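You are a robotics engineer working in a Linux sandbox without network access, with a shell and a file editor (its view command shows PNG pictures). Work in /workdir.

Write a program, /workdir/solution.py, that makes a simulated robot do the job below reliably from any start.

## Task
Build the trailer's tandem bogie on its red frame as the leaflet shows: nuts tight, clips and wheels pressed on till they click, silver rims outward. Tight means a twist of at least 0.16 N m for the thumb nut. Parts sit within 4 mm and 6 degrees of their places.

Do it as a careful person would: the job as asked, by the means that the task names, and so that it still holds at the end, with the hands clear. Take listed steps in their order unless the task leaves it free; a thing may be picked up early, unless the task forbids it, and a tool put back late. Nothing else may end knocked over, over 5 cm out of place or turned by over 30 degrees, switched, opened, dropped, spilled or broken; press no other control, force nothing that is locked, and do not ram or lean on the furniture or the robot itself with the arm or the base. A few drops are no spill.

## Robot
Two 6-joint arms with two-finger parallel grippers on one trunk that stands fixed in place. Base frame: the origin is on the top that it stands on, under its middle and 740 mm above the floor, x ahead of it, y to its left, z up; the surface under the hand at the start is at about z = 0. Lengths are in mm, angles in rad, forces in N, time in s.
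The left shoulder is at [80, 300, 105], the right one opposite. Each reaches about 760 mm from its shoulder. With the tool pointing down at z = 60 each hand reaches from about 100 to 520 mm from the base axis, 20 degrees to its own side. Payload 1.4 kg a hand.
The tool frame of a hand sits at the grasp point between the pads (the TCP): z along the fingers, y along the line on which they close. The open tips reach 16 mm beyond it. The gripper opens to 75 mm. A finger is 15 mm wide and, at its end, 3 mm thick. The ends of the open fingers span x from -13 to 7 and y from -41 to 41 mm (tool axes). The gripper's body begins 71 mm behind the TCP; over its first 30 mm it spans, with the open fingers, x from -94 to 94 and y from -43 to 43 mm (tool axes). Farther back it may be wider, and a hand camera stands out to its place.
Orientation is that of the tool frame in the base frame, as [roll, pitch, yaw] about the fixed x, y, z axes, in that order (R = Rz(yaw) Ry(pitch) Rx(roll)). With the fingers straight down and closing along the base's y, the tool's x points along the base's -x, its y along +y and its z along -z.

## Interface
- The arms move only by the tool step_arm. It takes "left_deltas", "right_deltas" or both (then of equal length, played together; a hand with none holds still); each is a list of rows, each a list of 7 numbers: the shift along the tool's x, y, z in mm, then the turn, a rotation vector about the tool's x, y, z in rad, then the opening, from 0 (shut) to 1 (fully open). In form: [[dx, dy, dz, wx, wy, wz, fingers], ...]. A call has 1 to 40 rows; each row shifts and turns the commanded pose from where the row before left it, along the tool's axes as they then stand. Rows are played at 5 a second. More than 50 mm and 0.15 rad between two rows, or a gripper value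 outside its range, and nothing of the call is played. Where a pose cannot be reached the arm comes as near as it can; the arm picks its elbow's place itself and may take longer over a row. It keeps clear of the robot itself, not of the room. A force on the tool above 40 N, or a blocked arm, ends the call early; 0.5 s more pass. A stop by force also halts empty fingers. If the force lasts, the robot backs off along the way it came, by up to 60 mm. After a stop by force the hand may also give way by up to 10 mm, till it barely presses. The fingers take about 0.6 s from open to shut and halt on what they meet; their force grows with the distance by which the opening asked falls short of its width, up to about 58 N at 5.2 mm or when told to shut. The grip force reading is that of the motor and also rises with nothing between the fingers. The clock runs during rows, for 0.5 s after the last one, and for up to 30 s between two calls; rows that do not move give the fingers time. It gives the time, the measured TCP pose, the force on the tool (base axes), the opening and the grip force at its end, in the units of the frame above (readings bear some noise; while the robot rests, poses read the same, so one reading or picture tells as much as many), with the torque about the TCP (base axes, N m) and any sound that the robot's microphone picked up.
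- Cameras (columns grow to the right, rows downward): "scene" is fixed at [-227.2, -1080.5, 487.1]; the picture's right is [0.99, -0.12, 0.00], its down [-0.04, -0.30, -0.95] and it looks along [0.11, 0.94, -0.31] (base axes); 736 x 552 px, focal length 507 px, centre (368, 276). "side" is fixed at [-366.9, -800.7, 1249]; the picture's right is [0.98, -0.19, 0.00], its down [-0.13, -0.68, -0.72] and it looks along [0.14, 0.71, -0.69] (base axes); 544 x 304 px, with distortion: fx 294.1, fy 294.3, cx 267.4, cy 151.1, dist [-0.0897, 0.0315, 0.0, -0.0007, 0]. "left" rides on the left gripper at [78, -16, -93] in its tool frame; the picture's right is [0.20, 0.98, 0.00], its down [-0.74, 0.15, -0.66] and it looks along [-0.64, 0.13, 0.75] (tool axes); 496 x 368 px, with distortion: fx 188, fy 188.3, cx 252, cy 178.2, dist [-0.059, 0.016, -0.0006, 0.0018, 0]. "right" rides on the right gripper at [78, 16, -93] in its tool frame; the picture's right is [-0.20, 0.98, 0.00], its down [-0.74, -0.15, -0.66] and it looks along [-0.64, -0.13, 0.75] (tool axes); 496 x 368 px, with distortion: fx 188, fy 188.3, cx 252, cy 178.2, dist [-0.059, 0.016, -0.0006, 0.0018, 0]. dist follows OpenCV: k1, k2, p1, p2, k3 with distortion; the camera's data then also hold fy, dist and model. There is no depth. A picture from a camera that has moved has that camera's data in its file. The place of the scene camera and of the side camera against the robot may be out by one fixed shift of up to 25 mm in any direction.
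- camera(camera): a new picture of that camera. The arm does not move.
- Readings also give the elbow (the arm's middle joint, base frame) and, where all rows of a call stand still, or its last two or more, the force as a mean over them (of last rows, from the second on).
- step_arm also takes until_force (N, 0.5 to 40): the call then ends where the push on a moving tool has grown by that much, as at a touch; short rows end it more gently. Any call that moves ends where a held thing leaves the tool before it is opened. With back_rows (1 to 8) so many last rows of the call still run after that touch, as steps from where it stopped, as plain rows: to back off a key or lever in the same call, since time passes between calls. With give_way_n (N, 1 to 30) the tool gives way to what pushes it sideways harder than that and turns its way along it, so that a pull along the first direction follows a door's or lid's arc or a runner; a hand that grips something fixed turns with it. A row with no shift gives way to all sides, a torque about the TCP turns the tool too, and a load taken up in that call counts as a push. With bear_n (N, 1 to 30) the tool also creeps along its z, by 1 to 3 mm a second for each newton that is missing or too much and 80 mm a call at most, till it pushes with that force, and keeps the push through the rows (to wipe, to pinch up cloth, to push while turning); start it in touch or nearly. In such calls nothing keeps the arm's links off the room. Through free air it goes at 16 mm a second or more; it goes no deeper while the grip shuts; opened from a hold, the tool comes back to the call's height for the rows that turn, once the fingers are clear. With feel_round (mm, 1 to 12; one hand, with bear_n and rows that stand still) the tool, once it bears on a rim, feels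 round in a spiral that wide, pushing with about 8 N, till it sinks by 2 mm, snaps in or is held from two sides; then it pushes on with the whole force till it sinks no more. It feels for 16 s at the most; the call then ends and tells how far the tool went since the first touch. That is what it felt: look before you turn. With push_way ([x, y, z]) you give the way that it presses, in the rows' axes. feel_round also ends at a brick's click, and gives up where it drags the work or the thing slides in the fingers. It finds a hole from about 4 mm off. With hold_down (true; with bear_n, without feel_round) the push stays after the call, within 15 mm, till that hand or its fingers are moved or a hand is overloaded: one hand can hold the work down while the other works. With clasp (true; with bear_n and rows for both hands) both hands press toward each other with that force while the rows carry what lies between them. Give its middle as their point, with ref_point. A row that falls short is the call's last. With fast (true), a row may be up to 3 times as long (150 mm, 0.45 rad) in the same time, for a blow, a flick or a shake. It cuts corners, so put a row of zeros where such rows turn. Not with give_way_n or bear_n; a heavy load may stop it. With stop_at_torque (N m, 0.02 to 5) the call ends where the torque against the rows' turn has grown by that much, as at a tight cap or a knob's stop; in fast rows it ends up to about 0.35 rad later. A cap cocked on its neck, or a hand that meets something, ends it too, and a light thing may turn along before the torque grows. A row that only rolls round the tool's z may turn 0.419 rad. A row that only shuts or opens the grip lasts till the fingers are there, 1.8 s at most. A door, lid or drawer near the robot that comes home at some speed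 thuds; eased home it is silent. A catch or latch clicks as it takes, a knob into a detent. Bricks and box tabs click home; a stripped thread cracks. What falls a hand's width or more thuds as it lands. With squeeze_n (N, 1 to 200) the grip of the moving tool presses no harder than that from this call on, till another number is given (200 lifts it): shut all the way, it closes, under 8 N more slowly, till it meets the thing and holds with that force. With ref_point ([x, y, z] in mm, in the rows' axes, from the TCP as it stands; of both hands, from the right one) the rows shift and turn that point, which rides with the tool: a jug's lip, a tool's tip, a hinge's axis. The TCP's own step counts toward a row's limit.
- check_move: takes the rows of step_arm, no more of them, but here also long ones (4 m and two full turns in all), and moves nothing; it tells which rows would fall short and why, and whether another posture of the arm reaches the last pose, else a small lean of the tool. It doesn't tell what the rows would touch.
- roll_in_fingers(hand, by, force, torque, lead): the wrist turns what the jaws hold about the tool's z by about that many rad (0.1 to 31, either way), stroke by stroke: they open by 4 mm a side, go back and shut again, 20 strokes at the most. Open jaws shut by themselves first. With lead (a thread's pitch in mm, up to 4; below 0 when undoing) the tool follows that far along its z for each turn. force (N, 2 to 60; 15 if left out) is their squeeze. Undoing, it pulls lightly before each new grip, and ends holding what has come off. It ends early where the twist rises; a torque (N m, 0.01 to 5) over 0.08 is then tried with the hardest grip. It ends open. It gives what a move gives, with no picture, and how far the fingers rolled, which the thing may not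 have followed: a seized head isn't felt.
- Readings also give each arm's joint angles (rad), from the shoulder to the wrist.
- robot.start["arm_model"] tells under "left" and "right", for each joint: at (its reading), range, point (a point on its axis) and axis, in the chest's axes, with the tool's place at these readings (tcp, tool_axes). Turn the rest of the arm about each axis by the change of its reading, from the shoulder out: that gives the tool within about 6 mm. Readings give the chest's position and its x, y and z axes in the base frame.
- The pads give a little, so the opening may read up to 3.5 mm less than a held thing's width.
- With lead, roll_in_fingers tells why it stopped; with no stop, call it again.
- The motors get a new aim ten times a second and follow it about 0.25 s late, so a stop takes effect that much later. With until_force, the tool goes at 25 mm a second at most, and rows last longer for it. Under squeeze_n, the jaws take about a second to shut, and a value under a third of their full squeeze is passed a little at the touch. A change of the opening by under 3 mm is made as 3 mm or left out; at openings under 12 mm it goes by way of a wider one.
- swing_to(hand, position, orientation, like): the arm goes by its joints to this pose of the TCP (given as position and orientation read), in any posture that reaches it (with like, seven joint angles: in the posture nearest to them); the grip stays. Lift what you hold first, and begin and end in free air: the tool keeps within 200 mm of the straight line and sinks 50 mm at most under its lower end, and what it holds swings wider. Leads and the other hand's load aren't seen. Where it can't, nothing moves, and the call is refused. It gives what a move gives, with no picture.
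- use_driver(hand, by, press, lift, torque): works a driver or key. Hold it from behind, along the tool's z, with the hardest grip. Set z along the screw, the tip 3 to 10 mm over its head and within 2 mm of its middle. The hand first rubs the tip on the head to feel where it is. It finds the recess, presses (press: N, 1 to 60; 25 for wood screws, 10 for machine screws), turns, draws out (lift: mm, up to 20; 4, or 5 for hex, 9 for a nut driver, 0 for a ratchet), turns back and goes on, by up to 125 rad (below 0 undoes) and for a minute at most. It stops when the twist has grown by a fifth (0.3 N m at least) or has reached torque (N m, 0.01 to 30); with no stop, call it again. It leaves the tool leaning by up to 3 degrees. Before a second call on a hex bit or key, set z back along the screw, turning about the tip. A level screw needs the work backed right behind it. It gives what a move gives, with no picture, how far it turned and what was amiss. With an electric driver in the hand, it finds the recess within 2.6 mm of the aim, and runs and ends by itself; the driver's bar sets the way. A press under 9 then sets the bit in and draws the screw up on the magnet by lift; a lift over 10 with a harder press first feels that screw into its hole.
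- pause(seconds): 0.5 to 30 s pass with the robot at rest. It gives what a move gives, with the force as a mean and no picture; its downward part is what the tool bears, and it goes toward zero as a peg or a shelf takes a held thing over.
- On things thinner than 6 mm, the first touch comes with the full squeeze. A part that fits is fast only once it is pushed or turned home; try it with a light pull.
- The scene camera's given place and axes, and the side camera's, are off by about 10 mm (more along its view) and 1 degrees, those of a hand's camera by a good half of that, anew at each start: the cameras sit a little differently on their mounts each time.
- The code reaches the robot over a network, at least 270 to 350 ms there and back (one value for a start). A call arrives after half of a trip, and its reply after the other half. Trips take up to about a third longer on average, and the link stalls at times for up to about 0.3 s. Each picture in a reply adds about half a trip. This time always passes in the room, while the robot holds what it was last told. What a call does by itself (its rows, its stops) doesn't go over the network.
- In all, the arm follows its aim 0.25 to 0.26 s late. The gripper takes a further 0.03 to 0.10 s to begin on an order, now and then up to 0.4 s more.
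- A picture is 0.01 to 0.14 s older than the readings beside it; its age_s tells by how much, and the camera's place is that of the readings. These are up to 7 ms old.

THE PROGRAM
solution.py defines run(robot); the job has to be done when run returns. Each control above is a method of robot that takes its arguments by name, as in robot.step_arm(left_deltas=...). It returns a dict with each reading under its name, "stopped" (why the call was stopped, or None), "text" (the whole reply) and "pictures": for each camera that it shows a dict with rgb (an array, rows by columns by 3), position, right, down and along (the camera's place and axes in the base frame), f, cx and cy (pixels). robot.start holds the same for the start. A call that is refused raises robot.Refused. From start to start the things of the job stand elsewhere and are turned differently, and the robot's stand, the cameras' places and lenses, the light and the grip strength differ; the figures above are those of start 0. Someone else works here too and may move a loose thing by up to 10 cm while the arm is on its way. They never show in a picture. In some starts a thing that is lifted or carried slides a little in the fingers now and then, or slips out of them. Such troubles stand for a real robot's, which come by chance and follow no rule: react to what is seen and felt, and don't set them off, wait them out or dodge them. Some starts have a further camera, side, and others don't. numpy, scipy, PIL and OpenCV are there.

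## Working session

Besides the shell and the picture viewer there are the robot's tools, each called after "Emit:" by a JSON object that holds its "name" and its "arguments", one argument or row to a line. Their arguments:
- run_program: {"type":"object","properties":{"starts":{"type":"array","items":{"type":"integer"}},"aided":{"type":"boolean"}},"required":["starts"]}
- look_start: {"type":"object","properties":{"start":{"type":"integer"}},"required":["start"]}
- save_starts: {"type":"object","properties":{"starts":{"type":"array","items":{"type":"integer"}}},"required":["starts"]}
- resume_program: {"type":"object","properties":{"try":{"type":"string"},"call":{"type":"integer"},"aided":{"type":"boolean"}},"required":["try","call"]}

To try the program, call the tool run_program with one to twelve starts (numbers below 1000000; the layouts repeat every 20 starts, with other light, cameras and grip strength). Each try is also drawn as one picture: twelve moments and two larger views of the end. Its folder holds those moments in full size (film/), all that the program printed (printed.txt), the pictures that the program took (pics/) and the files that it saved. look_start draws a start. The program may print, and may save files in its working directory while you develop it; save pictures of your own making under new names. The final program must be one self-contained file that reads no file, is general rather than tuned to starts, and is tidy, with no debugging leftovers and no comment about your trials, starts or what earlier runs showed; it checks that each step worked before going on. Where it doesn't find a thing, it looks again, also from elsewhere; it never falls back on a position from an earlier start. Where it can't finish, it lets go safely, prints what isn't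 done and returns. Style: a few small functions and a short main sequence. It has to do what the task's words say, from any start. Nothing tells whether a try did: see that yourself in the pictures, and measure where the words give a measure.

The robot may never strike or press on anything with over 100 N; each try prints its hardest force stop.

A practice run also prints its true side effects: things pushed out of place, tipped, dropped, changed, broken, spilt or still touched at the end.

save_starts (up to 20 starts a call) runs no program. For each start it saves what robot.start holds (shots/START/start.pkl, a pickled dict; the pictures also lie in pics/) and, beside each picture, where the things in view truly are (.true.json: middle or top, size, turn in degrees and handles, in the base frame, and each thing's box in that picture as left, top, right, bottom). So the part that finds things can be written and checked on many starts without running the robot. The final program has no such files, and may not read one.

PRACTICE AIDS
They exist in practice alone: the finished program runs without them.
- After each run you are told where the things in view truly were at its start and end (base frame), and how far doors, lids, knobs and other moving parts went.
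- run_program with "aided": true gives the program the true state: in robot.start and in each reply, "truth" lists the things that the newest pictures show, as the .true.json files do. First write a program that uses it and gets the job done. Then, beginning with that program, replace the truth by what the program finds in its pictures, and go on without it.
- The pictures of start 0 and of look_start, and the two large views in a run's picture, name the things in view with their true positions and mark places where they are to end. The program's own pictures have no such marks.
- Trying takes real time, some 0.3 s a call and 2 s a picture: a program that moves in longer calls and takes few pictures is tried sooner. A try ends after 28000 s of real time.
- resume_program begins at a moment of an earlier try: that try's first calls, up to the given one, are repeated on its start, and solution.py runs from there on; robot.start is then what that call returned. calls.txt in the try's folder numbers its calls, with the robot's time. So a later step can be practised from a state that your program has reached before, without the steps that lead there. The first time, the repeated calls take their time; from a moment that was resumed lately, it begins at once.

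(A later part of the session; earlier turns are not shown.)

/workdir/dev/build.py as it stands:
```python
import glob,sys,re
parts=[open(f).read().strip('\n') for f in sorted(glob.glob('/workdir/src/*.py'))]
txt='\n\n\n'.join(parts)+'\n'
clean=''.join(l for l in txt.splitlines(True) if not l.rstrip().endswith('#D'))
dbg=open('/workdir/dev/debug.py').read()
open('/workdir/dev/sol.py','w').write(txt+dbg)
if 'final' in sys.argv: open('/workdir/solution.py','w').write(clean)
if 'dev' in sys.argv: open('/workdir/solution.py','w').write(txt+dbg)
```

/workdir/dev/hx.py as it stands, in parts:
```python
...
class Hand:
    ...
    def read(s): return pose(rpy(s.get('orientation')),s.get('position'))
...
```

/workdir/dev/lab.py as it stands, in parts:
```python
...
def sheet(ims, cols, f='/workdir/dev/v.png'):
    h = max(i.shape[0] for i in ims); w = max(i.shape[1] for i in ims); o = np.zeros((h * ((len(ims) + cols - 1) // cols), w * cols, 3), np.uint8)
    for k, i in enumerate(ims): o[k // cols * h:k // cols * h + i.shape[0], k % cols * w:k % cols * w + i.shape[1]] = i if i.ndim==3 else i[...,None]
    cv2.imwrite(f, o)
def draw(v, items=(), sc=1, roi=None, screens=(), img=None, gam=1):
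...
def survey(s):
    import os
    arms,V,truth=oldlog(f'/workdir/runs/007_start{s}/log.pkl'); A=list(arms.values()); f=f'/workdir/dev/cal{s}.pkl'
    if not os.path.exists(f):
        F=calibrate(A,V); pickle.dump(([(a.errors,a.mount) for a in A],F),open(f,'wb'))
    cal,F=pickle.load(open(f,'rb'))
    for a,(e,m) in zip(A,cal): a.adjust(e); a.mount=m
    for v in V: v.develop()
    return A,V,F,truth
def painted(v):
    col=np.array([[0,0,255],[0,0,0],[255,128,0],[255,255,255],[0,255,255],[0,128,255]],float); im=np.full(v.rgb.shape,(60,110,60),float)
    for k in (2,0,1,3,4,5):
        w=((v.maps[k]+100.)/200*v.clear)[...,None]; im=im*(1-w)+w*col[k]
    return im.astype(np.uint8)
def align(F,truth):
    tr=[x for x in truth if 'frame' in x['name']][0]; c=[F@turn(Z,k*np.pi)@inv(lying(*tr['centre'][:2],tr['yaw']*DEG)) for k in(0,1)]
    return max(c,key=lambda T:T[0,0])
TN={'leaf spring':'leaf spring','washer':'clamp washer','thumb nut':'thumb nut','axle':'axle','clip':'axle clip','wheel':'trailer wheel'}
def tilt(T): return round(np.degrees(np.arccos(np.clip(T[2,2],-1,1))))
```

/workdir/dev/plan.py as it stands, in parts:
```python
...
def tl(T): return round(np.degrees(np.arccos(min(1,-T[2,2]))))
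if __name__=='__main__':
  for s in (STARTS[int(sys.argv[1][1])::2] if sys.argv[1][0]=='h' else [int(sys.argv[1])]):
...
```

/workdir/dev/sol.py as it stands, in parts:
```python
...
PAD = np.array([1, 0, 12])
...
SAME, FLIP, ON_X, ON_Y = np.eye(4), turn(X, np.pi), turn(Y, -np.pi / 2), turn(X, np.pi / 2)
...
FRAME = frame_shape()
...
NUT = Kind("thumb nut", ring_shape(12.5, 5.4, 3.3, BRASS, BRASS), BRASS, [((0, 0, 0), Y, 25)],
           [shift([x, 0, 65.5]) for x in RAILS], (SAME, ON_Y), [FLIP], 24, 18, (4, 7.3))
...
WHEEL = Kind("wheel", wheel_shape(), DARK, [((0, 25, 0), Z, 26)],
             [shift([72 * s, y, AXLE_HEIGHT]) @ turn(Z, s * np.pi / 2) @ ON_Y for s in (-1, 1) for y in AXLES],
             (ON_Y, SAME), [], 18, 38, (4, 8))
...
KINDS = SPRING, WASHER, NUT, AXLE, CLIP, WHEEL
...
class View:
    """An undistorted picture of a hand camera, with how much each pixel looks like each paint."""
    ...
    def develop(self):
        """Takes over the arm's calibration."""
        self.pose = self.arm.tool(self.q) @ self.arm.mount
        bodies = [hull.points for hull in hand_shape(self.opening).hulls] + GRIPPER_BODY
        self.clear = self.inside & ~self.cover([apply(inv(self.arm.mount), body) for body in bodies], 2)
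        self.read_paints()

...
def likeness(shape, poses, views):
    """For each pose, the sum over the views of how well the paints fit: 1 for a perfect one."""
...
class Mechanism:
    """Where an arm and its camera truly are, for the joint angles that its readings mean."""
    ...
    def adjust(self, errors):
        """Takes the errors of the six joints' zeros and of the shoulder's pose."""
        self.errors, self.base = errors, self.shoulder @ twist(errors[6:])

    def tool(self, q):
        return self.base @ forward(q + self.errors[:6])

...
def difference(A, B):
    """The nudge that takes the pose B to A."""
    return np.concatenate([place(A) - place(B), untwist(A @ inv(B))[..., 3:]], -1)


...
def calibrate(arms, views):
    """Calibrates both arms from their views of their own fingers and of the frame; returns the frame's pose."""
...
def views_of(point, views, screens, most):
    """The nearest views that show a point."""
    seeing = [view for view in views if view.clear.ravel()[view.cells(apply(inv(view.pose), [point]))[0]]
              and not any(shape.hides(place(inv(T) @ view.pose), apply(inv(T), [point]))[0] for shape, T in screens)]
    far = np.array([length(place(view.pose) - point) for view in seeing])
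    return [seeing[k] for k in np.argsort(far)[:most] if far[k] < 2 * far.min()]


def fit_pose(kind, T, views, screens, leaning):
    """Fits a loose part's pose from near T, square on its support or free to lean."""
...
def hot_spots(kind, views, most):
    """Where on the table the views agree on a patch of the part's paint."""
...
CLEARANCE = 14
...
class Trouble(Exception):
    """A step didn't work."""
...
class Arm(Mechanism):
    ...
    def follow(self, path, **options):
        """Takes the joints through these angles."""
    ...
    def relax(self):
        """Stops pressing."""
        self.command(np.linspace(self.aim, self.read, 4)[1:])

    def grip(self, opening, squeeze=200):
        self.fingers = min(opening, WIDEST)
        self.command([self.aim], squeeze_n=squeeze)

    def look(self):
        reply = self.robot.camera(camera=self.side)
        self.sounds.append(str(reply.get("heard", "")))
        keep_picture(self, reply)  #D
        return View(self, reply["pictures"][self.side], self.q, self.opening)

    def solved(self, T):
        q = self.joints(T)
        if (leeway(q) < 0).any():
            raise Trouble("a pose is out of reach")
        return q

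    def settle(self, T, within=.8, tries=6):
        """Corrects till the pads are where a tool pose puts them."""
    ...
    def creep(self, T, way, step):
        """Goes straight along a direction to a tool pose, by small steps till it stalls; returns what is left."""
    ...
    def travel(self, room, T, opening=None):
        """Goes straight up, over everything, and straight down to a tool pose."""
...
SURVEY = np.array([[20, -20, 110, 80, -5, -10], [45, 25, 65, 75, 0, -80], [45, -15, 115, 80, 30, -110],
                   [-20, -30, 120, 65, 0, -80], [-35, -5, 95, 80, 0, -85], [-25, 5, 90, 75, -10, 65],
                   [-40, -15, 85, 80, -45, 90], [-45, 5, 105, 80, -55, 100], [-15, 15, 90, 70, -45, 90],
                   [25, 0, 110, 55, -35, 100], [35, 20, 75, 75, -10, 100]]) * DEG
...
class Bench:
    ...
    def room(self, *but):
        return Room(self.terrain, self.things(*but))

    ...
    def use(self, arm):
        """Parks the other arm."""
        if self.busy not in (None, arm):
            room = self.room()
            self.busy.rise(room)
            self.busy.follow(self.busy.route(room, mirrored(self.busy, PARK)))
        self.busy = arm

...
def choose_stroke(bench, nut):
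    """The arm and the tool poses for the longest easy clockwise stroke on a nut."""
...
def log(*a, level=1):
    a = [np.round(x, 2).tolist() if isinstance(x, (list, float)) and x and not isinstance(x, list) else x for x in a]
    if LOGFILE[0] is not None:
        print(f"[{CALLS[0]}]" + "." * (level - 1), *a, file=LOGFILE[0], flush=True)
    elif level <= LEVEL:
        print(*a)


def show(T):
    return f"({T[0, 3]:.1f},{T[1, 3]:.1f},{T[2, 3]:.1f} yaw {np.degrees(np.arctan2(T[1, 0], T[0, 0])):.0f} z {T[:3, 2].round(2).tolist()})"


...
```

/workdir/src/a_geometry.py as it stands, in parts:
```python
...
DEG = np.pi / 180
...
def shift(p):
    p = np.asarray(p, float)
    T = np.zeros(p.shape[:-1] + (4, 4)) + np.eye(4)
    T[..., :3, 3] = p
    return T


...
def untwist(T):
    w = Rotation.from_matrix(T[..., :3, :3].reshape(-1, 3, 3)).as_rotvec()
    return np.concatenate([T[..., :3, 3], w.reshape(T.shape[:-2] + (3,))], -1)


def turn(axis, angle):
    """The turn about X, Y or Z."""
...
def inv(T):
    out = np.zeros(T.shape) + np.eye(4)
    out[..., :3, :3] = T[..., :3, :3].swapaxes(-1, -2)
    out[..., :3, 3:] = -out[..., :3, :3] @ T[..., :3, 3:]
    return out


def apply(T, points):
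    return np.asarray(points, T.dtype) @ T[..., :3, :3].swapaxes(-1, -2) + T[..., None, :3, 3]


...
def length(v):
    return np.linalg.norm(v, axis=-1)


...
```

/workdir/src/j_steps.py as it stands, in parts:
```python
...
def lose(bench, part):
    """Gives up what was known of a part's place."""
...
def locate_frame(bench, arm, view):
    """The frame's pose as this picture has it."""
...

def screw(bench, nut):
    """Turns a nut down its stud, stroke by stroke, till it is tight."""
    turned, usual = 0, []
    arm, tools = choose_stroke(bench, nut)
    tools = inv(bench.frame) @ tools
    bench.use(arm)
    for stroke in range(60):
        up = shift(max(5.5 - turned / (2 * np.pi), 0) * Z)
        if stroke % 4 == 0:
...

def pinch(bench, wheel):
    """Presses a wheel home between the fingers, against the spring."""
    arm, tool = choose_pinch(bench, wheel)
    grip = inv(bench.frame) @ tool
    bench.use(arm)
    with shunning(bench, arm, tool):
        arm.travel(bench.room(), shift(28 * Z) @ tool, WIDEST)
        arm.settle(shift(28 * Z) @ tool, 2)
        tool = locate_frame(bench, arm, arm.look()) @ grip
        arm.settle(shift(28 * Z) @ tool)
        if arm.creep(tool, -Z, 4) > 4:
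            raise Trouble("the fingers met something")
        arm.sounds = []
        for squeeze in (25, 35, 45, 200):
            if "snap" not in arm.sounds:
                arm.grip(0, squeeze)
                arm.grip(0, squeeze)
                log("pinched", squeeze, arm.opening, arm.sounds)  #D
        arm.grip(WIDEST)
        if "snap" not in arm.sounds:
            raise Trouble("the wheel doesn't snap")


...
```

```bash
cd /workdir && grep -v '^\[[0-9]*\]\.' runs/030_start0/log.txt | cut -c1-220 | head -70
```

```text
[209] checkpoint thumb nut cpu 1
[209] choose thumb nut [[1.8, 1.8], [2.0, 2.0]] stops 0
[213] inspect thumb nut left (475.7,44.4,3.3 yaw 158 z [-0.0, -0.0, 1.0]) 0.87 [-0.4  0.9 -0.6]
[213] choose thumb nut [[1.7, 1.7], [2.0, 2.0]] stops 0
[221] hover thumb nut 0.89 [ 0.1 -0.5  0.2] [-0.3 -0.1 -0. ] (475.3,45.5,18.0 yaw 113 z [0.07, -0.16, -0.98])
[227] gripped 0.6 23.5 [1.7 0.  0.5]
[233] load 0.91 0.34 [-0.6  0.4 -1. ] [ 0.1 -0.4 -0. ] 23.5
[233] frame 0.73 [-0.4 -0.8 -0.1] [-0.1 -0.2 -0.4]
[244] led in thumb nut 1 0 3.3 [0.2 0.1 3.3] [-0.6, -0.9, 6.9] (294.0,30.2,80.1 yaw -178 z [0.17, 0.0, -0.99])
[246] checkpoint thumb nut cpu 1
[246] stroke left 28 9.3 (294.3,31.4,77.7 yaw -120 z [0.0, 0.0, -1.0])
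[249] frame 0.76 [-0.7 -0.6 -0.7] [0.1 0.1 0.1]
[256] stroke 0.6 22.7 22.7 [-0.03, -0.06, 0.07] [0.3, -3.1, 2.2] [0.8 0.6 0. ] 
[264] stroke 1.2 24.0 24.0 [0.11, 0.12, 0.05] [1.8, -4.8, 1.7] [0.5 0.8 0.5] 
[270] stroke 1.8 24.0 23.8 [0.05, 0.1, 0.05] [2.5, -4.7, 1.5] [ 0.3  0.8 -1. ] 
[276] stroke 2.3 22.9 22.9 [-0.17, -0.05, 0.08] [1.7, -2.1, 2.4] [ 0.6  0.9 -1. ] 
[282] frame 0.77 [-0.6 -0.2  0.5] [ 0.1 -0.  -0.1]
[291] stroke 2.9 24.2 24.2 [0.09, 0.1, 0.1] [2.3, -4.7, 1.9] [1.9 1.  0.1] 
[299] stroke 3.5 24.0 23.5 [-0.07, -0.07, 0.09] [1.6, -2.8, 1.1] [ 1.3  1.  -1.9] 
[307] stroke 4.1 23.3 23.1 [0.08, 0.08, 0.07] [2.4, -5.3, 2.2] [ 1.8  1.5 -0.3] 
[315] stroke 4.7 24.2 24.2 [-0.15, 0.0, 0.09] [1.3, -2.5, 1.6] [0.9 0.6 0.6] 
[321] frame 0.8 [ 0.2  0.2 -0.5] [ 0.2  0.  -0. ]
[325] stroke 5.2 23.5 22.4 [-0.19, -0.15, 0.07] [1.1, -1.6, 0.7] [ 0.   0.3 -2.7] 
[331] stroke 5.8 24.0 24.0 [-0.13, -0.03, 0.08] [0.7, -3.6, 2.4] [ 0.7  1.  -1.4] 
[339] STOP ['stopped in row 23 (left hand): the held thing left the tool; the commanded pose is now the measured one']
[339] TROUBLE stopped in row 23 (left hand): the held thing left the tool; the commanded pose is now the measured one
[341] checkpoint thumb nut cpu 2
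[341] stroke left 28 9.3 (293.5,30.3,77.1 yaw -127 z [0.0, 0.0, -1.0])
[343] frame 0.82 [0.4 0.6 0.3] [0.1 0.  0.1]
[348] STOP ['stopped in row 13 (left hand): the held thing left the tool; the commanded pose is now the measured one']
[348] TROUBLE stopped in row 13 (left hand): the held thing left the tool; the commanded pose is now the measured one
[350] checkpoint thumb nut cpu 2
[350] stroke left 28 9.3 (293.9,30.8,77.5 yaw -127 z [0.0, 0.0, -1.0])
[352] frame 0.8 [-0.3 -0.2  0. ] [-0.   0.1  0.1]
[357] STOP ['stopped in row 22 (left hand): the held thing left the tool; the commanded pose is now the measured one']
[357] TROUBLE stopped in row 22 (left hand): the held thing left the tool; the commanded pose is now the measured one
[359] checkpoint thumb nut cpu 2
[359] stroke left 28 9.3 (293.6,30.7,77.5 yaw -127 z [0.0, 0.0, -1.0])
[361] frame 0.82 [ 0.5 -0.2 -0.2] [-0.  -0.1 -0.1]
[366] STOP ['stopped in row 15 (left hand): the held thing left the tool; the commanded pose is now the measured one']
[366] TROUBLE stopped in row 15 (left hand): the held thing left the tool; the commanded pose is now the measured one
[368] checkpoint thumb nut cpu 3
[368] stroke left 28 9.3 (294.1,30.4,77.3 yaw -127 z [0.0, 0.0, -1.0])
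[370] frame 0.81 [-0.4  0.1  0. ] [ 0.1  0.  -0. ]
[376] stroke 0.6 23.1 24.0 [-0.02, -0.06, 0.1] [-1.2, 0.1, 0.3] [ 1.9  1.6 -1.3] 
[382] STOP ['stopped in row 16 (left hand): the held thing left the tool; the commanded pose is now the measured one']
[382] TROUBLE stopped in row 16 (left hand): the held thing left the tool; the commanded pose is now the measured one
[384] checkpoint thumb nut cpu 3
[384] stroke left 28 9.3 (293.7,30.5,77.4 yaw -127 z [0.0, 0.0, -1.0])
[386] frame 0.81 [-0.1  0.   0.2] [-0.1 -0.   0. ]
[394] STOP ['stopped in row 15 (left hand): the held thing left the tool; the commanded pose is now the measured one']
[394] TROUBLE stopped in row 15 (left hand): the held thing left the tool; the commanded pose is now the measured one
[396] checkpoint thumb nut cpu 3
[396] stroke left 28 9.3 (293.6,30.5,77.6 yaw -127 z [0.0, 0.0, -1.0])
[398] frame 0.81 [ 0.3  0.2 -0.3] [-0.1 -0.   0. ]
[403] STOP ['stopped in row 22 (left hand): the held thing left the tool; the commanded pose is now the measured one']
[403] TROUBLE stopped in row 22 (left hand): the held thing left the tool; the commanded pose is now the measured one
[405] checkpoint thumb nut cpu 3
[405] stroke left 28 9.3 (293.9,30.8,77.3 yaw -127 z [0.0, 0.0, -1.0])
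[407] frame 0.8 [ 0.6 -0.   0.4] [ 0.  -0.1  0. ]
[415] STOP ['stopped in row 14 (left hand): the held thing left the tool; the commanded pose is now the measured one']
[415] TROUBLE stopped in row 14 (left hand): the held thing left the tool; the commanded pose is now the measured one
[417] checkpoint thumb nut cpu 3
[417] stroke left 28 9.3 (294.3,30.8,77.6 yaw -120 z [0.0, 0.0, -1.0])
[419] frame 0.77 [-0.5 -0.2 -0.6] [-0.1  0.2 -0. ]
[425] STOP ['stopped in row 16 (left hand): the held thing left the tool; the commanded pose is now the measured one']
[425] TROUBLE stopped in row 16 (left hand): the held thing left the tool; the commanded pose is now the measured one
[427] checkpoint thumb nut cpu 3
[427] stroke left 28 9.3 (294.1,30.7,77.0 yaw -127 z [0.0, 0.0, -1.0])
[429] frame 0.8 [-0.2  0.2  0. ] [ 0.2 -0.1 -0. ]
```

```bash
cd /workdir && grep -h -i "torque.*row\|row.*torque\|twist" runs/0[012]*/printed.txt | cut -c1-260 | sed 's/[0-9.]\+/N/g' | sort | uniq -c | sort -rn | head; grep -l -i "stop_at_torque" runs/*/solution.py | head -20; cat dev/hx.py | head -70
```

```text
      1 turn l t N p [N  N  N] F [-N, N, -N] M [-N, N, -N] o N N | stopped in row N (left hand): the torque grew by the amount asked; the commanded pose is now the measured one ['stopped in row N (left hand): the torque grew by 
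      1 dict_keys(['stopped', 'text', 't', 'left_position', 'left_orientation', 'left_force', 'left_wrist_torque', 'left_opening', 'left_gripper_force', 'left_joint angles', 'left_elbow', 'right_position', 'right_orientation', 'right_force', 'right_wrist_torque', 'rig
      1  r t N p [N  -N  N] F [-N, N, N] M [N, -N, N] o N N | stopped in row N (right hand): the torque grew by the amount asked; the commanded pose is now the measured one ['stopped in row N (right hand): the torque grew by the am
runs/012_start0/solution.py
runs/013_start0/solution.py
runs/015_start0/solution.py
import sys; sys.path.insert(0,'/workdir/dev')
from geo import *
X0=pickle.load(open('/workdir/dev/X0.pkl','rb'))
FRP=dict(pl=8,x=34,rw=4.9,rl=115,rh=25.8,sw=10,sb=34,st=20,sh=40,sr=3,top=69.2,cw=8,ch=46.2,cy=105.5,cr=5.9,crh=23.5)
FRAME=Model(frame(FRP))
FT0=pose(Rz(-89),(296,-6,0))
class Bot:
    def __init__(s,robot): s.r=robot; s.last=robot.start; s.truth={}; s.L=Hand(s,'left'); s.R=Hand(s,'right'); s.note(robot.start)
    def note(s,r):
        s.seen=r.get('truth',[])
    def tell(s,*names):
        for t in s.seen:
            if any(n in t['name'] for n in names): print('   T',t['name'],t['centre'],t['yaw'],t['tilt'],{k:v for k,v in t.items() if k not in('name','centre','yaw','tilt','size','box','foot_top_z')})
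class Hand:
    def __init__(s,b,side): s.b,s.side,s.x=b,side,X0[side]; s.g=min(1,s.get('opening')/75); s.g=0 if s.get('gripper_force')>5 else s.g
    def get(s,k): return s.b.last[s.side+'_'+k]
    def read(s): return pose(rpy(s.get('orientation')),s.get('position'))
    def q(s): T=s.read(); return ik(s.side,T[:3,3],T[:3,:3])
    def T(s): return tool_true(s.side,s.b.last,s.x)
    def qof(s,T):
        B=pose(p=BASE[s.side]); A=B@inv(twist(s.x[12:18]))@inv(B)@T; q=ik(s.side,A[:3,3],A[:3,:3])
        return None if q is None else q-s.x[:6]
    def marg(s,T):
        q=s.qof(T); return -9 if q is None else min((q-LO).min(),(HI-q).min())
    def P(s,q): p,R=fk(s.side,q); return pose(R,p)
    def rows(s,Ps,g,mm=45,rad=.14):
        A=s.read(); rows=[]
        for B in Ps:
            w=logR(A[:3,:3].T@B[:3,:3]); d=B[:3,3]-A[:3,3]; n=int(max(1,np.ceil(np.linalg.norm(d)/mm),np.ceil(np.linalg.norm(w)/rad))); R=A[:3,:3]
            for k in range(n): rows.append([float(v) for v in [*(R.T@d/n),*(w/n),g]]); R=R@rv(w/n)
            A=B
        return rows
    def send(s,rows,tag='',**kw):
        for k in range(0,len(rows),40):
            s.b.last=s.b.r.step_arm(**{s.side+'_deltas':rows[k:k+40]},**kw)
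            if s.b.last['stopped']: break
        s.log(tag,rows,kw); return s.b.last
    def log(s,tag='',rows=None,kw=None):
        r=s.b.last; LOG.append(('move',s.side,rows,kw,{k:v for k,v in r.items() if k not in('pictures','truth')}))
        ex=[l for l in r['text'].split('\n') if l.strip() and not l.startswith(('left_','right_','t:','chest')) and 'joints allow' not in l]
        ex=[l for l in ex if l]
        if tag or ex or r['stopped']: print(tag,s.side[0],'t',r['t'],'p',s.T()[:3,3],'F',s.get('force'),'M',s.get('wrist_torque'),'o',s.get('opening'),s.get('gripper_force'),'|',r['stopped'],ex)
    def line(s,T,g=None,mm=45,tag='',**kw):
        s.g=s.g if g is None else g
        return s.send(s.rows([s.P(s.qof(T))],s.g,mm),tag,**kw)
    def jgo(s,q1,g=None):
        s.g=s.g if g is None else g; q0=s.q(); n=int(np.ceil(np.abs(q1-q0).max()/.09))+1
        return s.send(s.rows([s.P(q0+(q1-q0)*t) for t in np.linspace(0,1,n+1)[1:]],s.g))
    def err(s,T): A=s.T(); return A[:3,3]-T[:3,3],np.degrees(logR(A[:3,:3]@T[:3,:3].T))
    def settle(s,T,tol=.5,n=6):
        for k in range(n):
            e,w=s.err(T)
            if np.abs(e).max()<tol and np.abs(w).max()<tol: break
            s.line(T)
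        print('  settle',k,*s.err(T))
    def goto(s,T,g=None,tol=1.,n=3):
        assert s.marg(T)>.03,(s.side,T,s.qof(T))
        s.jgo(s.qof(T),g); s.settle(T,tol,n)
    def creep(s,T,step=4,tag='',**kw):
        A=s.T(); n=int(np.ceil(np.linalg.norm(T[:3,3]-A[:3,3])/step)); 
        d=T[:3,3]-A[:3,3]; u=np.eye(3)[np.abs(d).argmax()]*np.sign(d[np.abs(d).argmax()]) if 'axis' not in kw else kw.pop('axis'); L=d@u
        for k in range(1,n+1):
            B=pose(p=-u*L*(1-k/n))@T; r=s.line(B,**kw)
            if tag: print('   ',tag,*s.err(B),s.get('force'))
            if r['stopped']: return True
    def grip(s,g,tag='grip',**kw): s.g=g; return s.send([[0,0,0,0,0,0,g]],tag,**kw)
    def look(s,tag=''):
        r=s.b.r.camera(camera=s.side); s.b.note(r); pic=r['pictures'][s.side]
        LOG.append(('pic',s.side,tag,pic,{k:v for k,v in s.b.last.items() if k not in('pictures','text','truth')}))
        return View(pic,cam_true(s.side,s.b.last,s.x))
```

```bash
cd /workdir && python - <<'E'
import re
s=open('src/j_steps.py').read()
a=s.index('def screw(bench, nut):'); b=s.index('def pinch(bench, wheel):')
new='''def meets_twist(arm, path, torque):
    """Turns the hand along a path; returns whether a twist of that much stopped it."""
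    try:
        arm.follow(path, stop_at_torque=torque)
    except Trouble as trouble:
        if "torque" not in str(trouble):
            raise
        return True
    return False


def screw(bench, nut):
    """Turns a nut down its stud, stroke by stroke, and at last slowly with a hard grip till it is tight."""
    arm, tools = choose_stroke(bench, nut)
    tools, down = inv(bench.frame) @ shift(2 * Z) @ tools, False
    bench.use(arm)
    for stroke in range(8 * 48 // len(tools) + 2):
        if stroke % 4 == 0:
            arm.travel(bench.room(), shift(20 * Z) @ bench.frame @ tools[0], NUT.widths[0] + CLEARANCE)
            locate_frame(bench, arm, arm.look())
            arm.creep(bench.frame @ tools[0], -Z, 7)
        path = arm.solved(bench.frame @ tools)
        arm.settle(bench.frame @ tools[0], 1.2, 3)
        arm.grip(0, 200 if down else 20)
        if arm.opening < 18:
            lose(bench, nut)
        slowly = np.linspace(path[:-1], path[1:], 4, axis=1)[:6, 1:].reshape(-1, 6)
        opening, start = arm.opening, arm.pose  #D
        stopped = meets_twist(arm, slowly, .3) if down else meets_twist(arm, path[1:], .15)
        log("stroke", down, stopped, round(length(untwist(inv(start) @ arm.pose)[3:]) / DEG), opening, arm.opening, arm.torque, arm.force, difference(arm.pose @ shift(PAD), start @ shift(PAD))[:3])  #D
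        arm.relax()
        arm.grip(NUT.widths[0] + CLEARANCE)
        if down and stopped:
            return
        down = stopped
        arm.follow(path[length(path - arm.q).argmin()::-1])
    raise Trouble("the nut doesn't get tight")


'''
s=s[:a]+new+s[b:]
open('src/j_steps.py','w').write(s)
E
python dev/build.py dev
cat > dev/runlab.py <<'E'
from lab import *
import os,re
def pics(run):
    fs=sorted(glob.glob(f'/workdir/runs/{run}/v*.pkl'),key=lambda f:int(re.findall(r'v(\d+)\.pkl',f)[0]))
    return {int(re.findall(r'v(\d+)\.pkl',f)[0]):f for f in fs}
def rawpic(f):
    d=pickle.load(open(f,'rb')); d['pic']['rgb']=cv2.imdecode(d['pic']['rgb'],1); return d
def view(run,call):
    d=rawpic(pics(run)[call]); a=Mechanism(d['side']); a.adjust(d['errors']); a.mount=d['mount']; a.wood=list(d['wood'])
    v=View(a,d['pic'],d['q'],d['opening']); v.d=d; K={k.name:k for k in KINDS}
    v.things=[] if d['state'] is None else [(FRAME,d['state'][0])]+[(K[n].shape,T) for n,T,_ in d['state'][1]]
    v.load=[(K[d['held'][0]].shape,a.tool(v.q)@d['held'][1])] if d['held'] else []
    return v
def rsurvey(run):
    D=[rawpic(f) for f in list(pics(run).values())[:2*len(SURVEY)]]; arms={s:Mechanism(s) for s in('left','right')}; A=list(arms.values())
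    V=[View(arms[d['side']],d['pic'],d['q'],d['opening']) for d in D]; f=f'/workdir/runs/{run}/cal.pkl'
    if not os.path.exists(f):
        F=calibrate(A,V); pickle.dump(([(a.errors,a.mount) for a in A],F),open(f,'wb'))
    cal,F=pickle.load(open(f,'rb'))
    for a,(e,m) in zip(A,cal): a.adjust(e); a.mount=m
    for v in V: v.develop()
    truth=[]
    for d in D:
        for t in d['truth'] or []:
            if not any(t['name']==u['name'] and length(np.array(t['centre'])-u['centre'])<3 for u in truth): truth.append(t)
    return A,V,F,truth
if __name__=='__main__':
    run=[r for r in sorted(os.listdir('/workdir/runs')) if r.startswith(sys.argv[1])][0]; ims=[]; P=pics(run)
    for a in sys.argv[2:]:
        c=min(P,key=lambda k:abs(k-int(a.split(':')[0]))); v=view(run,c)
        im=draw(v,[] if ':n' in a else v.things+v.load,sc=2 if ':z' in a else 1,roi=(272,204,272,190) if ':z' in a else None,gam=.7)
        cv2.putText(im,str(c),(5,15),0,.5,(0,255,255)); ims.append(im)
    sheet(ims,2 if len(ims)<5 else 3)
E
cat > dev/t.py <<'E'
from runlab import *
A,V,F,truth=rsurvey('029_start0'); M=align(F,truth)
tr=[x for x in truth if x['name']=='trailer wheel']; C=apply(M,[x['centre'] for x in tr]); print(C)
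others=[(FRAME,F)]
print(hot_spots(WHEEL,V,30).round()[:,:2].tolist())
for x,c in zip(tr,C):
    T=shift(c)@turn(Z,x['yaw']*DEG)@ON_X
    s=views_of(c,V,others,8); p=fit_pose(WHEEL,T,s,others,False); print(show(T),show(p.pose),p.quality,likeness(WHEEL.shape,T[None],s)/len(s),[V.index(v) for v in s])
c=C[1]; s=views_of(c,V,others,6); TT=[(WHEEL.shape,shift(c)@turn(Z,x['yaw']*DEG)@ON_X) for x,c in zip(tr,C) if c[1]<0]
sheet([draw(v,TT,sc=1.5,roi=(200,200)) for v in s]+[draw(v,TT,sc=1.5,roi=(200,200),img=painted(v)) for v in s],6)
E
cd dev && OMP_NUM_THREADS=1 python t.py
```

```text
[[ 236.56  324.97   50.  ]
 [ 259.62 -115.72   50.  ]
 [ 231.47  267.88   50.  ]
 [ 245.52 -171.95   50.  ]]
[[222.0, 268.0], [482.0, -428.0], [226.0, 332.0], [542.0, 136.0], [270.0, -120.0], [106.0, -236.0], [482.0, -500.0], [94.0, 236.0], [266.0, -168.0], [554.0, -44.0], [50.0, -20.0], [374.0, 0.0], [102.0, -364.0], [66.0, -292.0], [546.0, 188.0], [342.0, -508.0], [274.0, 588.0], [326.0, 0.0], [438.0, -144.0], [94.0, 364.0], [334.0, 584.0], [218.0, 0.0], [334.0, -428.0], [434.0, -200.0], [374.0, -440.0], [462.0, 428.0], [418.0, 584.0], [410.0, -416.0], [166.0, 548.0], [106.0, 548.0]]
(236.6,325.0,50.0 yaw -96 z [0.1, 0.99, 0.0]) (237.1,325.1,49.6 yaw 174 z [0.11, 0.99, 0.0]) 0.4970348370265093 [0.56] [0, 3, 5, 2, 4, 8, 6, 10]
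(259.6,-115.7,50.0 yaw -105 z [0.26, 0.97, 0.0]) (259.2,-115.7,50.1 yaw 165 z [0.26, 0.96, 0.0]) 0.5044231229753121 [0.36] [12, 11, 21, 13, 9, 1, 19, 14]
(231.5,267.9,50.0 yaw -96 z [0.1, 0.99, 0.0]) (232.7,267.8,49.9 yaw 174 z [0.11, 0.99, 0.0]) 0.5554611002382365 [0.56] [0, 2, 5, 3, 8, 4, 10, 6]
(245.5,-171.9,50.0 yaw -105 z [0.26, 0.97, 0.0]) (244.6,-171.9,50.1 yaw 165 z [0.26, 0.97, -0.0]) 0.5903923635565966 [0.56] [11, 13, 21, 14, 19, 1, 18, 15]
```

Emit:
{"name": "resume_program", "arguments": {
  "try": "029_start0",
  "call": 209,
  "aided": true
}}

```text
start 0: the program ran to its end; ended at 1031 s after 266 calls; force stops 0; side effects: none; picture: runs/031_start0/film.png
truly, at the start (base frame, mm): bogie frame middle [296.0, -6.0, 35.0], turned -89.0 degrees; leaf spring middle [484.0, 436.0, 11.0], turned 146.0 degrees; clamp washer middle [536.0, 302.0, 4.0], turned 71.0 degrees; leaf spring middle [263.0, 142.0, 11.0], turned 58.0 degrees; clamp washer middle [412.0, 546.0, 4.0], turned 48.0 degrees; axle middle [236.0, -311.0, 16.0], turned -2.0 degrees; axle middle [444.0, -175.0, 23.0], turned -95.0 degrees; thumb nut middle [477.0, 40.0, 6.0], turned -29.0 degrees; thumb nut middle [482.0, -54.0, 6.0], turned 23.0 degrees; trailer wheel middle [243.0, 324.0, 50.0], turned -96.0 degrees; trailer wheel middle [259.0, -117.0, 50.0], turned -105.0 degrees; trailer wheel middle [237.0, 267.0, 50.0], turned -96.0 degrees; trailer wheel middle [244.0, -173.0, 50.0], turned -105.0 degrees; axle clip middle [316.0, 315.0, 7.0], turned -34.0 degrees; axle clip middle [223.0, 420.0, 7.0], turned -148.0 degrees; axle clip middle [598.0, 330.0, 7.0], turned 138.0 degrees
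truly, at the end (base frame, mm): bogie frame middle [296.0, -6.0, 35.0], turned -88.0 degrees; leaf spring middle [295.0, 28.0, 51.0], turned 92.0 degrees; clamp washer middle [297.0, -39.0, 56.0], turned 158.0 degrees; leaf spring middle [297.0, -40.0, 51.0], turned 91.0 degrees; clamp washer middle [295.0, 28.0, 56.0], turned -40.0 degrees; axle middle [236.0, -311.0, 16.0], turned -2.0 degrees; axle middle [444.0, -175.0, 23.0], turned -95.0 degrees; thumb nut middle [295.0, 28.0, 65.0], turned 46.0 degrees; thumb nut middle [297.0, -40.0, 65.0], turned -75.0 degrees; trailer wheel middle [243.0, 324.0, 50.0], turned -96.0 degrees; trailer wheel middle [259.0, -117.0, 50.0], turned -105.0 degrees; trailer wheel middle [237.0, 267.0, 50.0], turned -96.0 degrees; trailer wheel middle [244.0, -173.0, 50.0], turned -105.0 degrees; axle clip middle [223.0, 420.0, 7.0], turned -148.0 degrees; wheel cradle middle [251.0, -145.0, 11.0], turned -105.0 degrees; axle rest middle [420.0, -173.0, 13.0], turned -95.0 degrees
cpu 3 calls 475
```

```bash
cd /workdir && grep -v '^\[[0-9]*\]\.' runs/031_start0/log.txt | cut -c1-200 | tail -n +8 | grep -v " frame 0\.[678]"
```

```text
[239] led in thumb nut 1 0 3.2 [ 1.3 -0.1  3.2] [2.6, -2.3, 8.4] (293.9,30.5,81.1 yaw -178 z [0.17, 0.0, -0.98])
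[241] checkpoint thumb nut cpu 1
[241] stroke left 28 9.3 (293.8,31.4,77.6 yaw -120 z [0.0, 0.0, -1.0])
[251] stroke False False 150 23.8 23.8 [0.0, 0.05, 0.1] [2.5, -2.8, 1.9] [ 1.9  1.7 -0.6]
[259] stroke False False 150 24.2 24.0 [0.07, 0.12, 0.07] [3.6, -3.8, 0.9] [ 1.2  1.  -0.8]
[267] stroke False False 151 22.7 22.7 [0.0, 0.0, 0.09] [1.7, -4.1, 1.3] [ 0.4  1.  -0.6]
[272] stroke False False 151 24.0 23.8 [-0.19, -0.04, 0.06] [0.7, -3.1, -0.5] [ 0.6  0.4 -0.3]
[283] stroke False False 151 24.0 23.8 [0.0, 0.0, 0.07] [2.1, -3.3, 1.1] [ 1.7  1.7 -0.3]
[289] stroke False False 150 22.7 22.7 [-0.2, -0.09, 0.08] [1.8, -1.6, 1.5] [ 0.6  0.3 -0.9]
[294] stroke False False 151 24.0 24.0 [-0.15, 0.0, 0.07] [1.7, -1.2, 1.0] [ 0.8  0.7 -0.9]
[299] stroke False False 151 23.8 22.7 [-0.19, -0.12, 0.06] [0.2, -2.3, 0.4] [ 0.7  0.6 -0.3]
[311] stroke False False 151 24.0 24.0 [0.08, 0.12, 0.07] [3.9, -4.5, 1.5] [ 2.7  2.8 -1.1]
[319] stroke False False 151 24.0 23.8 [0.03, 0.06, 0.03] [2.3, -2.5, 0.6] [ 1.2  0.8 -0.6]
[327] STOP ['stopped in row 11 (left hand): the torque grew by the amount asked; the commanded pose is now the measured one']
[327] stroke False True 77 23.1 22.9 [0.1, 0.01, -0.07] [0.1, -1.0, 0.2] [ 0.   1.6 -0.2]
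[334] STOP ['stopped in row 3 (left hand): the torque grew by the amount asked; the commanded pose is now the measured one']
[334] stroke True True 5 23.3 23.3 [0.13, 0.11, -0.02] [-0.2, -0.5, 0.5] [-0.4  0.   0.1]
[338] SEATED thumb nut 1 0.72 [-0.2  0.1 -0.2] [-0.1  0.2 -0. ]
[338] checkpoint thumb nut cpu 2
[338] choose thumb nut [[2.0]] stops 0
[339] route 29 56.0
[344] inspect thumb nut right (481.5,-52.6,6.0 yaw 65 z [-0.0, 0.0, 1.0]) 0.86 [-0.7 -0.8  1.6]
[344] choose thumb nut [[1.2]] stops 0
[348] hover thumb nut 0.9 [-0.1 -0.1 -0.6] [-0.1  0.  -0. ] (480.9,-55.7,18.4 yaw -100 z [0.06, 0.34, -0.94])
[356] gripped 0.4 23.1 [-0.7  0.   1.2]
[359] load 0.93 0.92 [ 0.8 -0.2  0.2] [ 0.1 -1.4 -0. ] 23.1
[373] led in thumb nut 0 0 4.2 [-0.2 -0.5  4.2] [-1.0, -0.6, 10.5] (292.7,-37.3,79.2 yaw 167 z [0.3, -0.08, -0.95])
[375] checkpoint thumb nut cpu 2
[375] stroke right 28 9.0 (294.8,-37.7,77.4 yaw -37 z [-0.0, 0.0, -1.0])
[383] stroke False False 151 24.0 22.7 [0.01, -0.15, 0.07] [2.6, 2.1, 0.8] [-0.2  0.1  0.1]
[388] stroke False False 151 24.0 23.8 [-0.02, -0.18, 0.06] [1.9, 1.8, 1.6] [-0.7  0.6  0. ]
[394] stroke False False 150 24.0 23.8 [-0.06, -0.05, 0.05] [2.3, 1.6, 2.0] [-1.8  1.9 -0.6]
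[402] stroke False False 150 22.7 22.7 [-0.16, 0.12, 0.08] [3.7, 2.5, 2.0] [-0.4  1.4 -0.3]
[414] stroke False False 151 24.2 24.2 [-0.04, -0.14, 0.12] [2.5, 2.2, 1.6] [-0.5  0.4 -0.2]
[422] stroke False False 151 23.8 23.3 [-0.12, 0.06, 0.07] [3.4, 1.8, 1.5] [ 0.2 -0.8 -0.3]
[430] stroke False False 151 23.3 22.7 [-0.03, -0.21, 0.06] [2.2, 0.7, 4.1] [-0.3 -0.3 -0.5]
[437] stroke False False 151 24.2 24.2 [0.07, -0.2, 0.06] [0.8, -0.4, 1.2] [-0.7  0.6 -0.4]
[449] stroke False False 151 23.8 22.4 [0.03, -0.21, 0.02] [3.2, 1.0, 1.2] [-1.1  0.7 -0.1]
[457] stroke False False 150 24.0 23.8 [0.06, -0.21, 0.06] [0.3, -0.2, 1.7] [-0.3  0.8 -0.8]
[464] STOP ['stopped in row 16 (right hand): the torque grew by the amount asked; the commanded pose is now the measured one']
[464] stroke False True 100 24.0 22.4 [-0.03, -0.07, -0.15] [-0.1, 0.2, -0.3] [ 1.4  0.2 -0.1]
[471] STOP ['stopped in row 8 (right hand): the torque grew by the amount asked; the commanded pose is now the measured one']
[471] stroke True True 15 23.1 22.0 [0.01, -0.04, -0.07] [0.0, -0.6, 0.2] [-0.8  1.3  0.1]
[475] SEATED thumb nut 0 0.78 [ 0.2 -0.4  0.2] [ 1.7  0.5 -0. ]
[475] checkpoint axle cpu 3
```

View /workdir/dev/v.png

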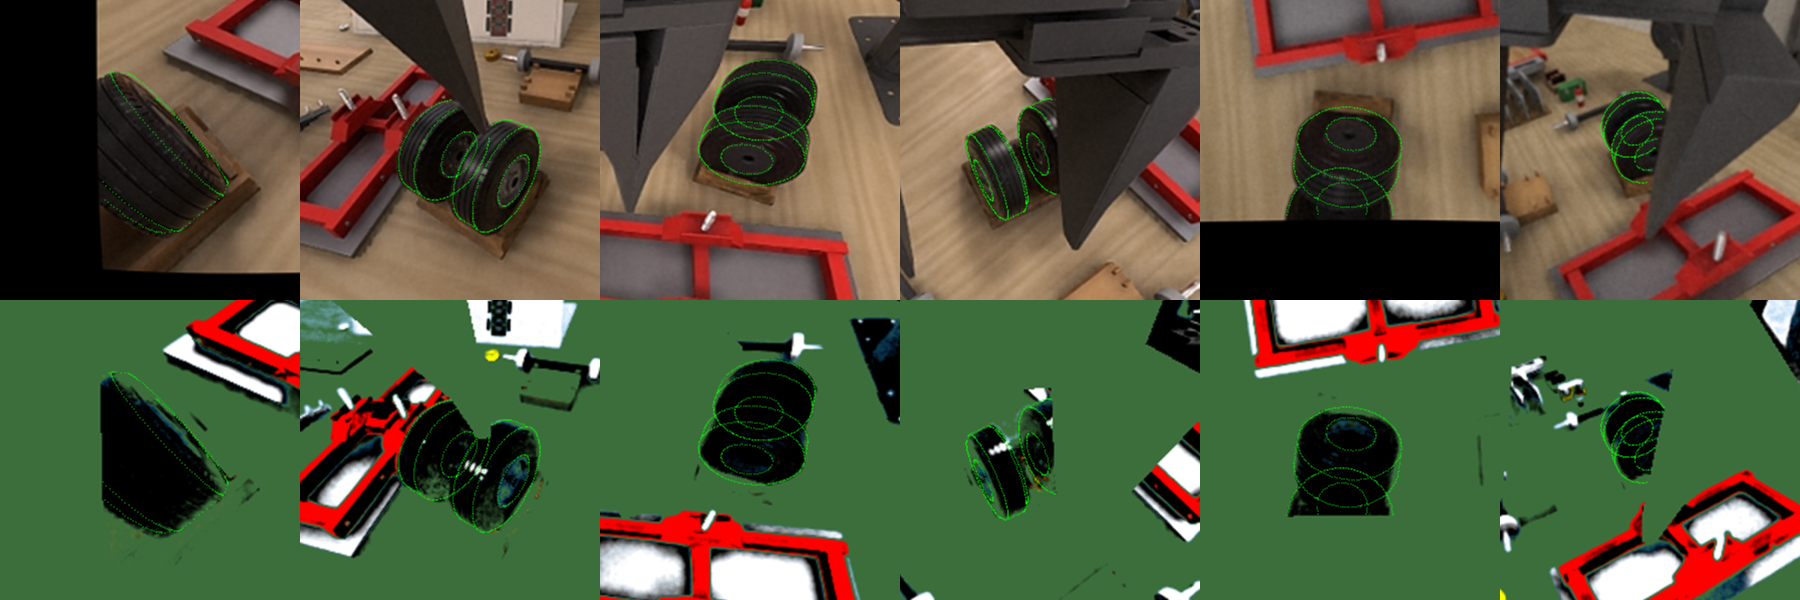

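```bash
cd /workdir && echo '{"until":"wheel","try":"031_start0","call":475}' > dev/config.json
```

```text
(no output)
```

Emit:
{"name": "resume_program", "arguments": {
  "try": "031_start0",
  "call": 475,
  "aided": true
}}

```text
start 0: the program ran to its end; ended at 2837 s after 1281 calls; force stops 6, the hardest at 42 N; side effects: none; picture: runs/032_start0/film.png
truly, at the start (base frame, mm): bogie frame middle [296.0, -6.0, 35.0], turned -89.0 degrees; leaf spring middle [484.0, 436.0, 11.0], turned 146.0 degrees; clamp washer middle [536.0, 302.0, 4.0], turned 71.0 degrees; leaf spring middle [263.0, 142.0, 11.0], turned 58.0 degrees; clamp washer middle [412.0, 546.0, 4.0], turned 48.0 degrees; axle middle [236.0, -311.0, 16.0], turned -2.0 degrees; axle middle [444.0, -175.0, 23.0], turned -95.0 degrees; thumb nut middle [477.0, 40.0, 6.0], turned -29.0 degrees; thumb nut middle [482.0, -54.0, 6.0], turned 23.0 degrees; trailer wheel middle [243.0, 324.0, 50.0], turned -96.0 degrees; trailer wheel middle [259.0, -117.0, 50.0], turned -105.0 degrees; trailer wheel middle [237.0, 267.0, 50.0], turned -96.0 degrees; trailer wheel middle [244.0, -173.0, 50.0], turned -105.0 degrees; axle clip middle [316.0, 315.0, 7.0], turned -34.0 degrees; axle clip middle [223.0, 420.0, 7.0], turned -148.0 degrees; axle clip middle [598.0, 330.0, 7.0], turned 138.0 degrees
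truly, at the end (base frame, mm): bogie frame middle [296.0, -6.0, 35.0], turned -89.0 degrees; leaf spring middle [295.0, 28.0, 51.0], turned 92.0 degrees; clamp washer middle [296.0, -40.0, 56.0], turned 55.0 degrees; leaf spring middle [296.0, -40.0, 51.0], turned 92.0 degrees; clamp washer middle [295.0, 28.0, 56.0], turned -40.0 degrees; axle middle [245.0, -9.0, 63.0], turned 88.0 degrees; axle middle [348.0, -6.0, 57.0], turned -89.0 degrees; thumb nut middle [295.0, 28.0, 65.0], turned 49.0 degrees; thumb nut middle [231.0, -13.0, 14.0], turned 167.0 degrees; trailer wheel middle [243.0, 324.0, 50.0], turned -96.0 degrees; trailer wheel middle [264.0, -118.0, 50.0], turned 160.0 degrees; trailer wheel middle [237.0, 267.0, 50.0], turned -96.0 degrees; trailer wheel middle [246.0, -179.0, 51.0], turned 73.0 degrees; axle clip middle [346.0, 93.0, 7.0], turned 9.0 degrees; axle clip middle [267.0, 0.0, 15.0], turned -18.0 degrees; axle clip middle [224.0, 72.0, 7.0], turned 163.0 degrees
 are from after the stop); the commanded pose is now the measured one; trying again
clip: the clip doesn't snap; trying again
clip: the clip has moved; trying again
clip: stopped in row 1 (right hand): the force on the tool passed its limit at 41 N (the readings are from after the stop); the commanded pose is now the measured one; trying again
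clip: stopped in row 1 (right hand): the force on the tool passed its limit at 40 N (the readings are from after the stop); the commanded pose is now the measured one; trying again
clip: the clip doesn't snap; trying again
clip: the clip doesn't go on; trying again
clip: stopped in row 1 (left hand): the force on the tool passed its limit at 40 N (the readings are from after the stop); the commanded pose is now the measured one; trying again
clip: stopped in row 1 (left hand): the force on the tool passed its limit at 40 N (the readings are from after the stop); the commanded pose is now the measured one; trying again
clip: the clip doesn't snap; trying again
clip: the clip doesn't go on; trying again
clip: no grip on the clip; trying again
clip: no grip on the clip; trying again
clip: no grip on the clip; trying again
clip: no grip on the clip; trying again
clip: no grip on the clip; trying again
clip: no grip on the clip; trying again
clip: no grip on the clip; trying again
clip: no grip on the clip; trying again
clip: no grip on the clip; trying again
clip: no grip on the clip; trying again
clip: no grip on the clip; trying again
clip: no grip on the clip; trying again
clip: no grip on the clip; trying again
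clip: no grip on the clip; trying again
clip: no grip on the clip; trying again
clip: no grip on the clip; trying again
clip: no grip on the clip; trying again
clip: no grip on the clip; trying again
clip: no grip on the clip; trying again
clip: no grip on the clip; trying again
Not done: clips, wheels
t):
  File "solution.py", line 1776, in run
    plain_run(robot)
    ~~~~~~~~~^^^^^^^
  File "solution.py", line 1688, in run
    bench.use(None)
    ~~~~~~~~~^^^^^^
  File "solution.py", line 1118, in use
    self.busy.follow(self.busy.route(room, mirrored(self.busy, PARK)))
    ~~~~~~~~~~~~~~~~^^^^^^^^^^^^^^^^^^^^^^^^^^^^^^^^^^^^^^^^^^^^^^^^^^
  File "solution.py", line 938, in follow
    self.command(aims, **options)
    ~~~~~~~~~~~~^^^^^^^^^^^^^^^^^
  File "solution.py", line 926, in command
    raise Trouble(reply["stopped"] or "the arm fell short")
<run_path>.Trouble: the arm fell short

cpu 61 calls 1756
```

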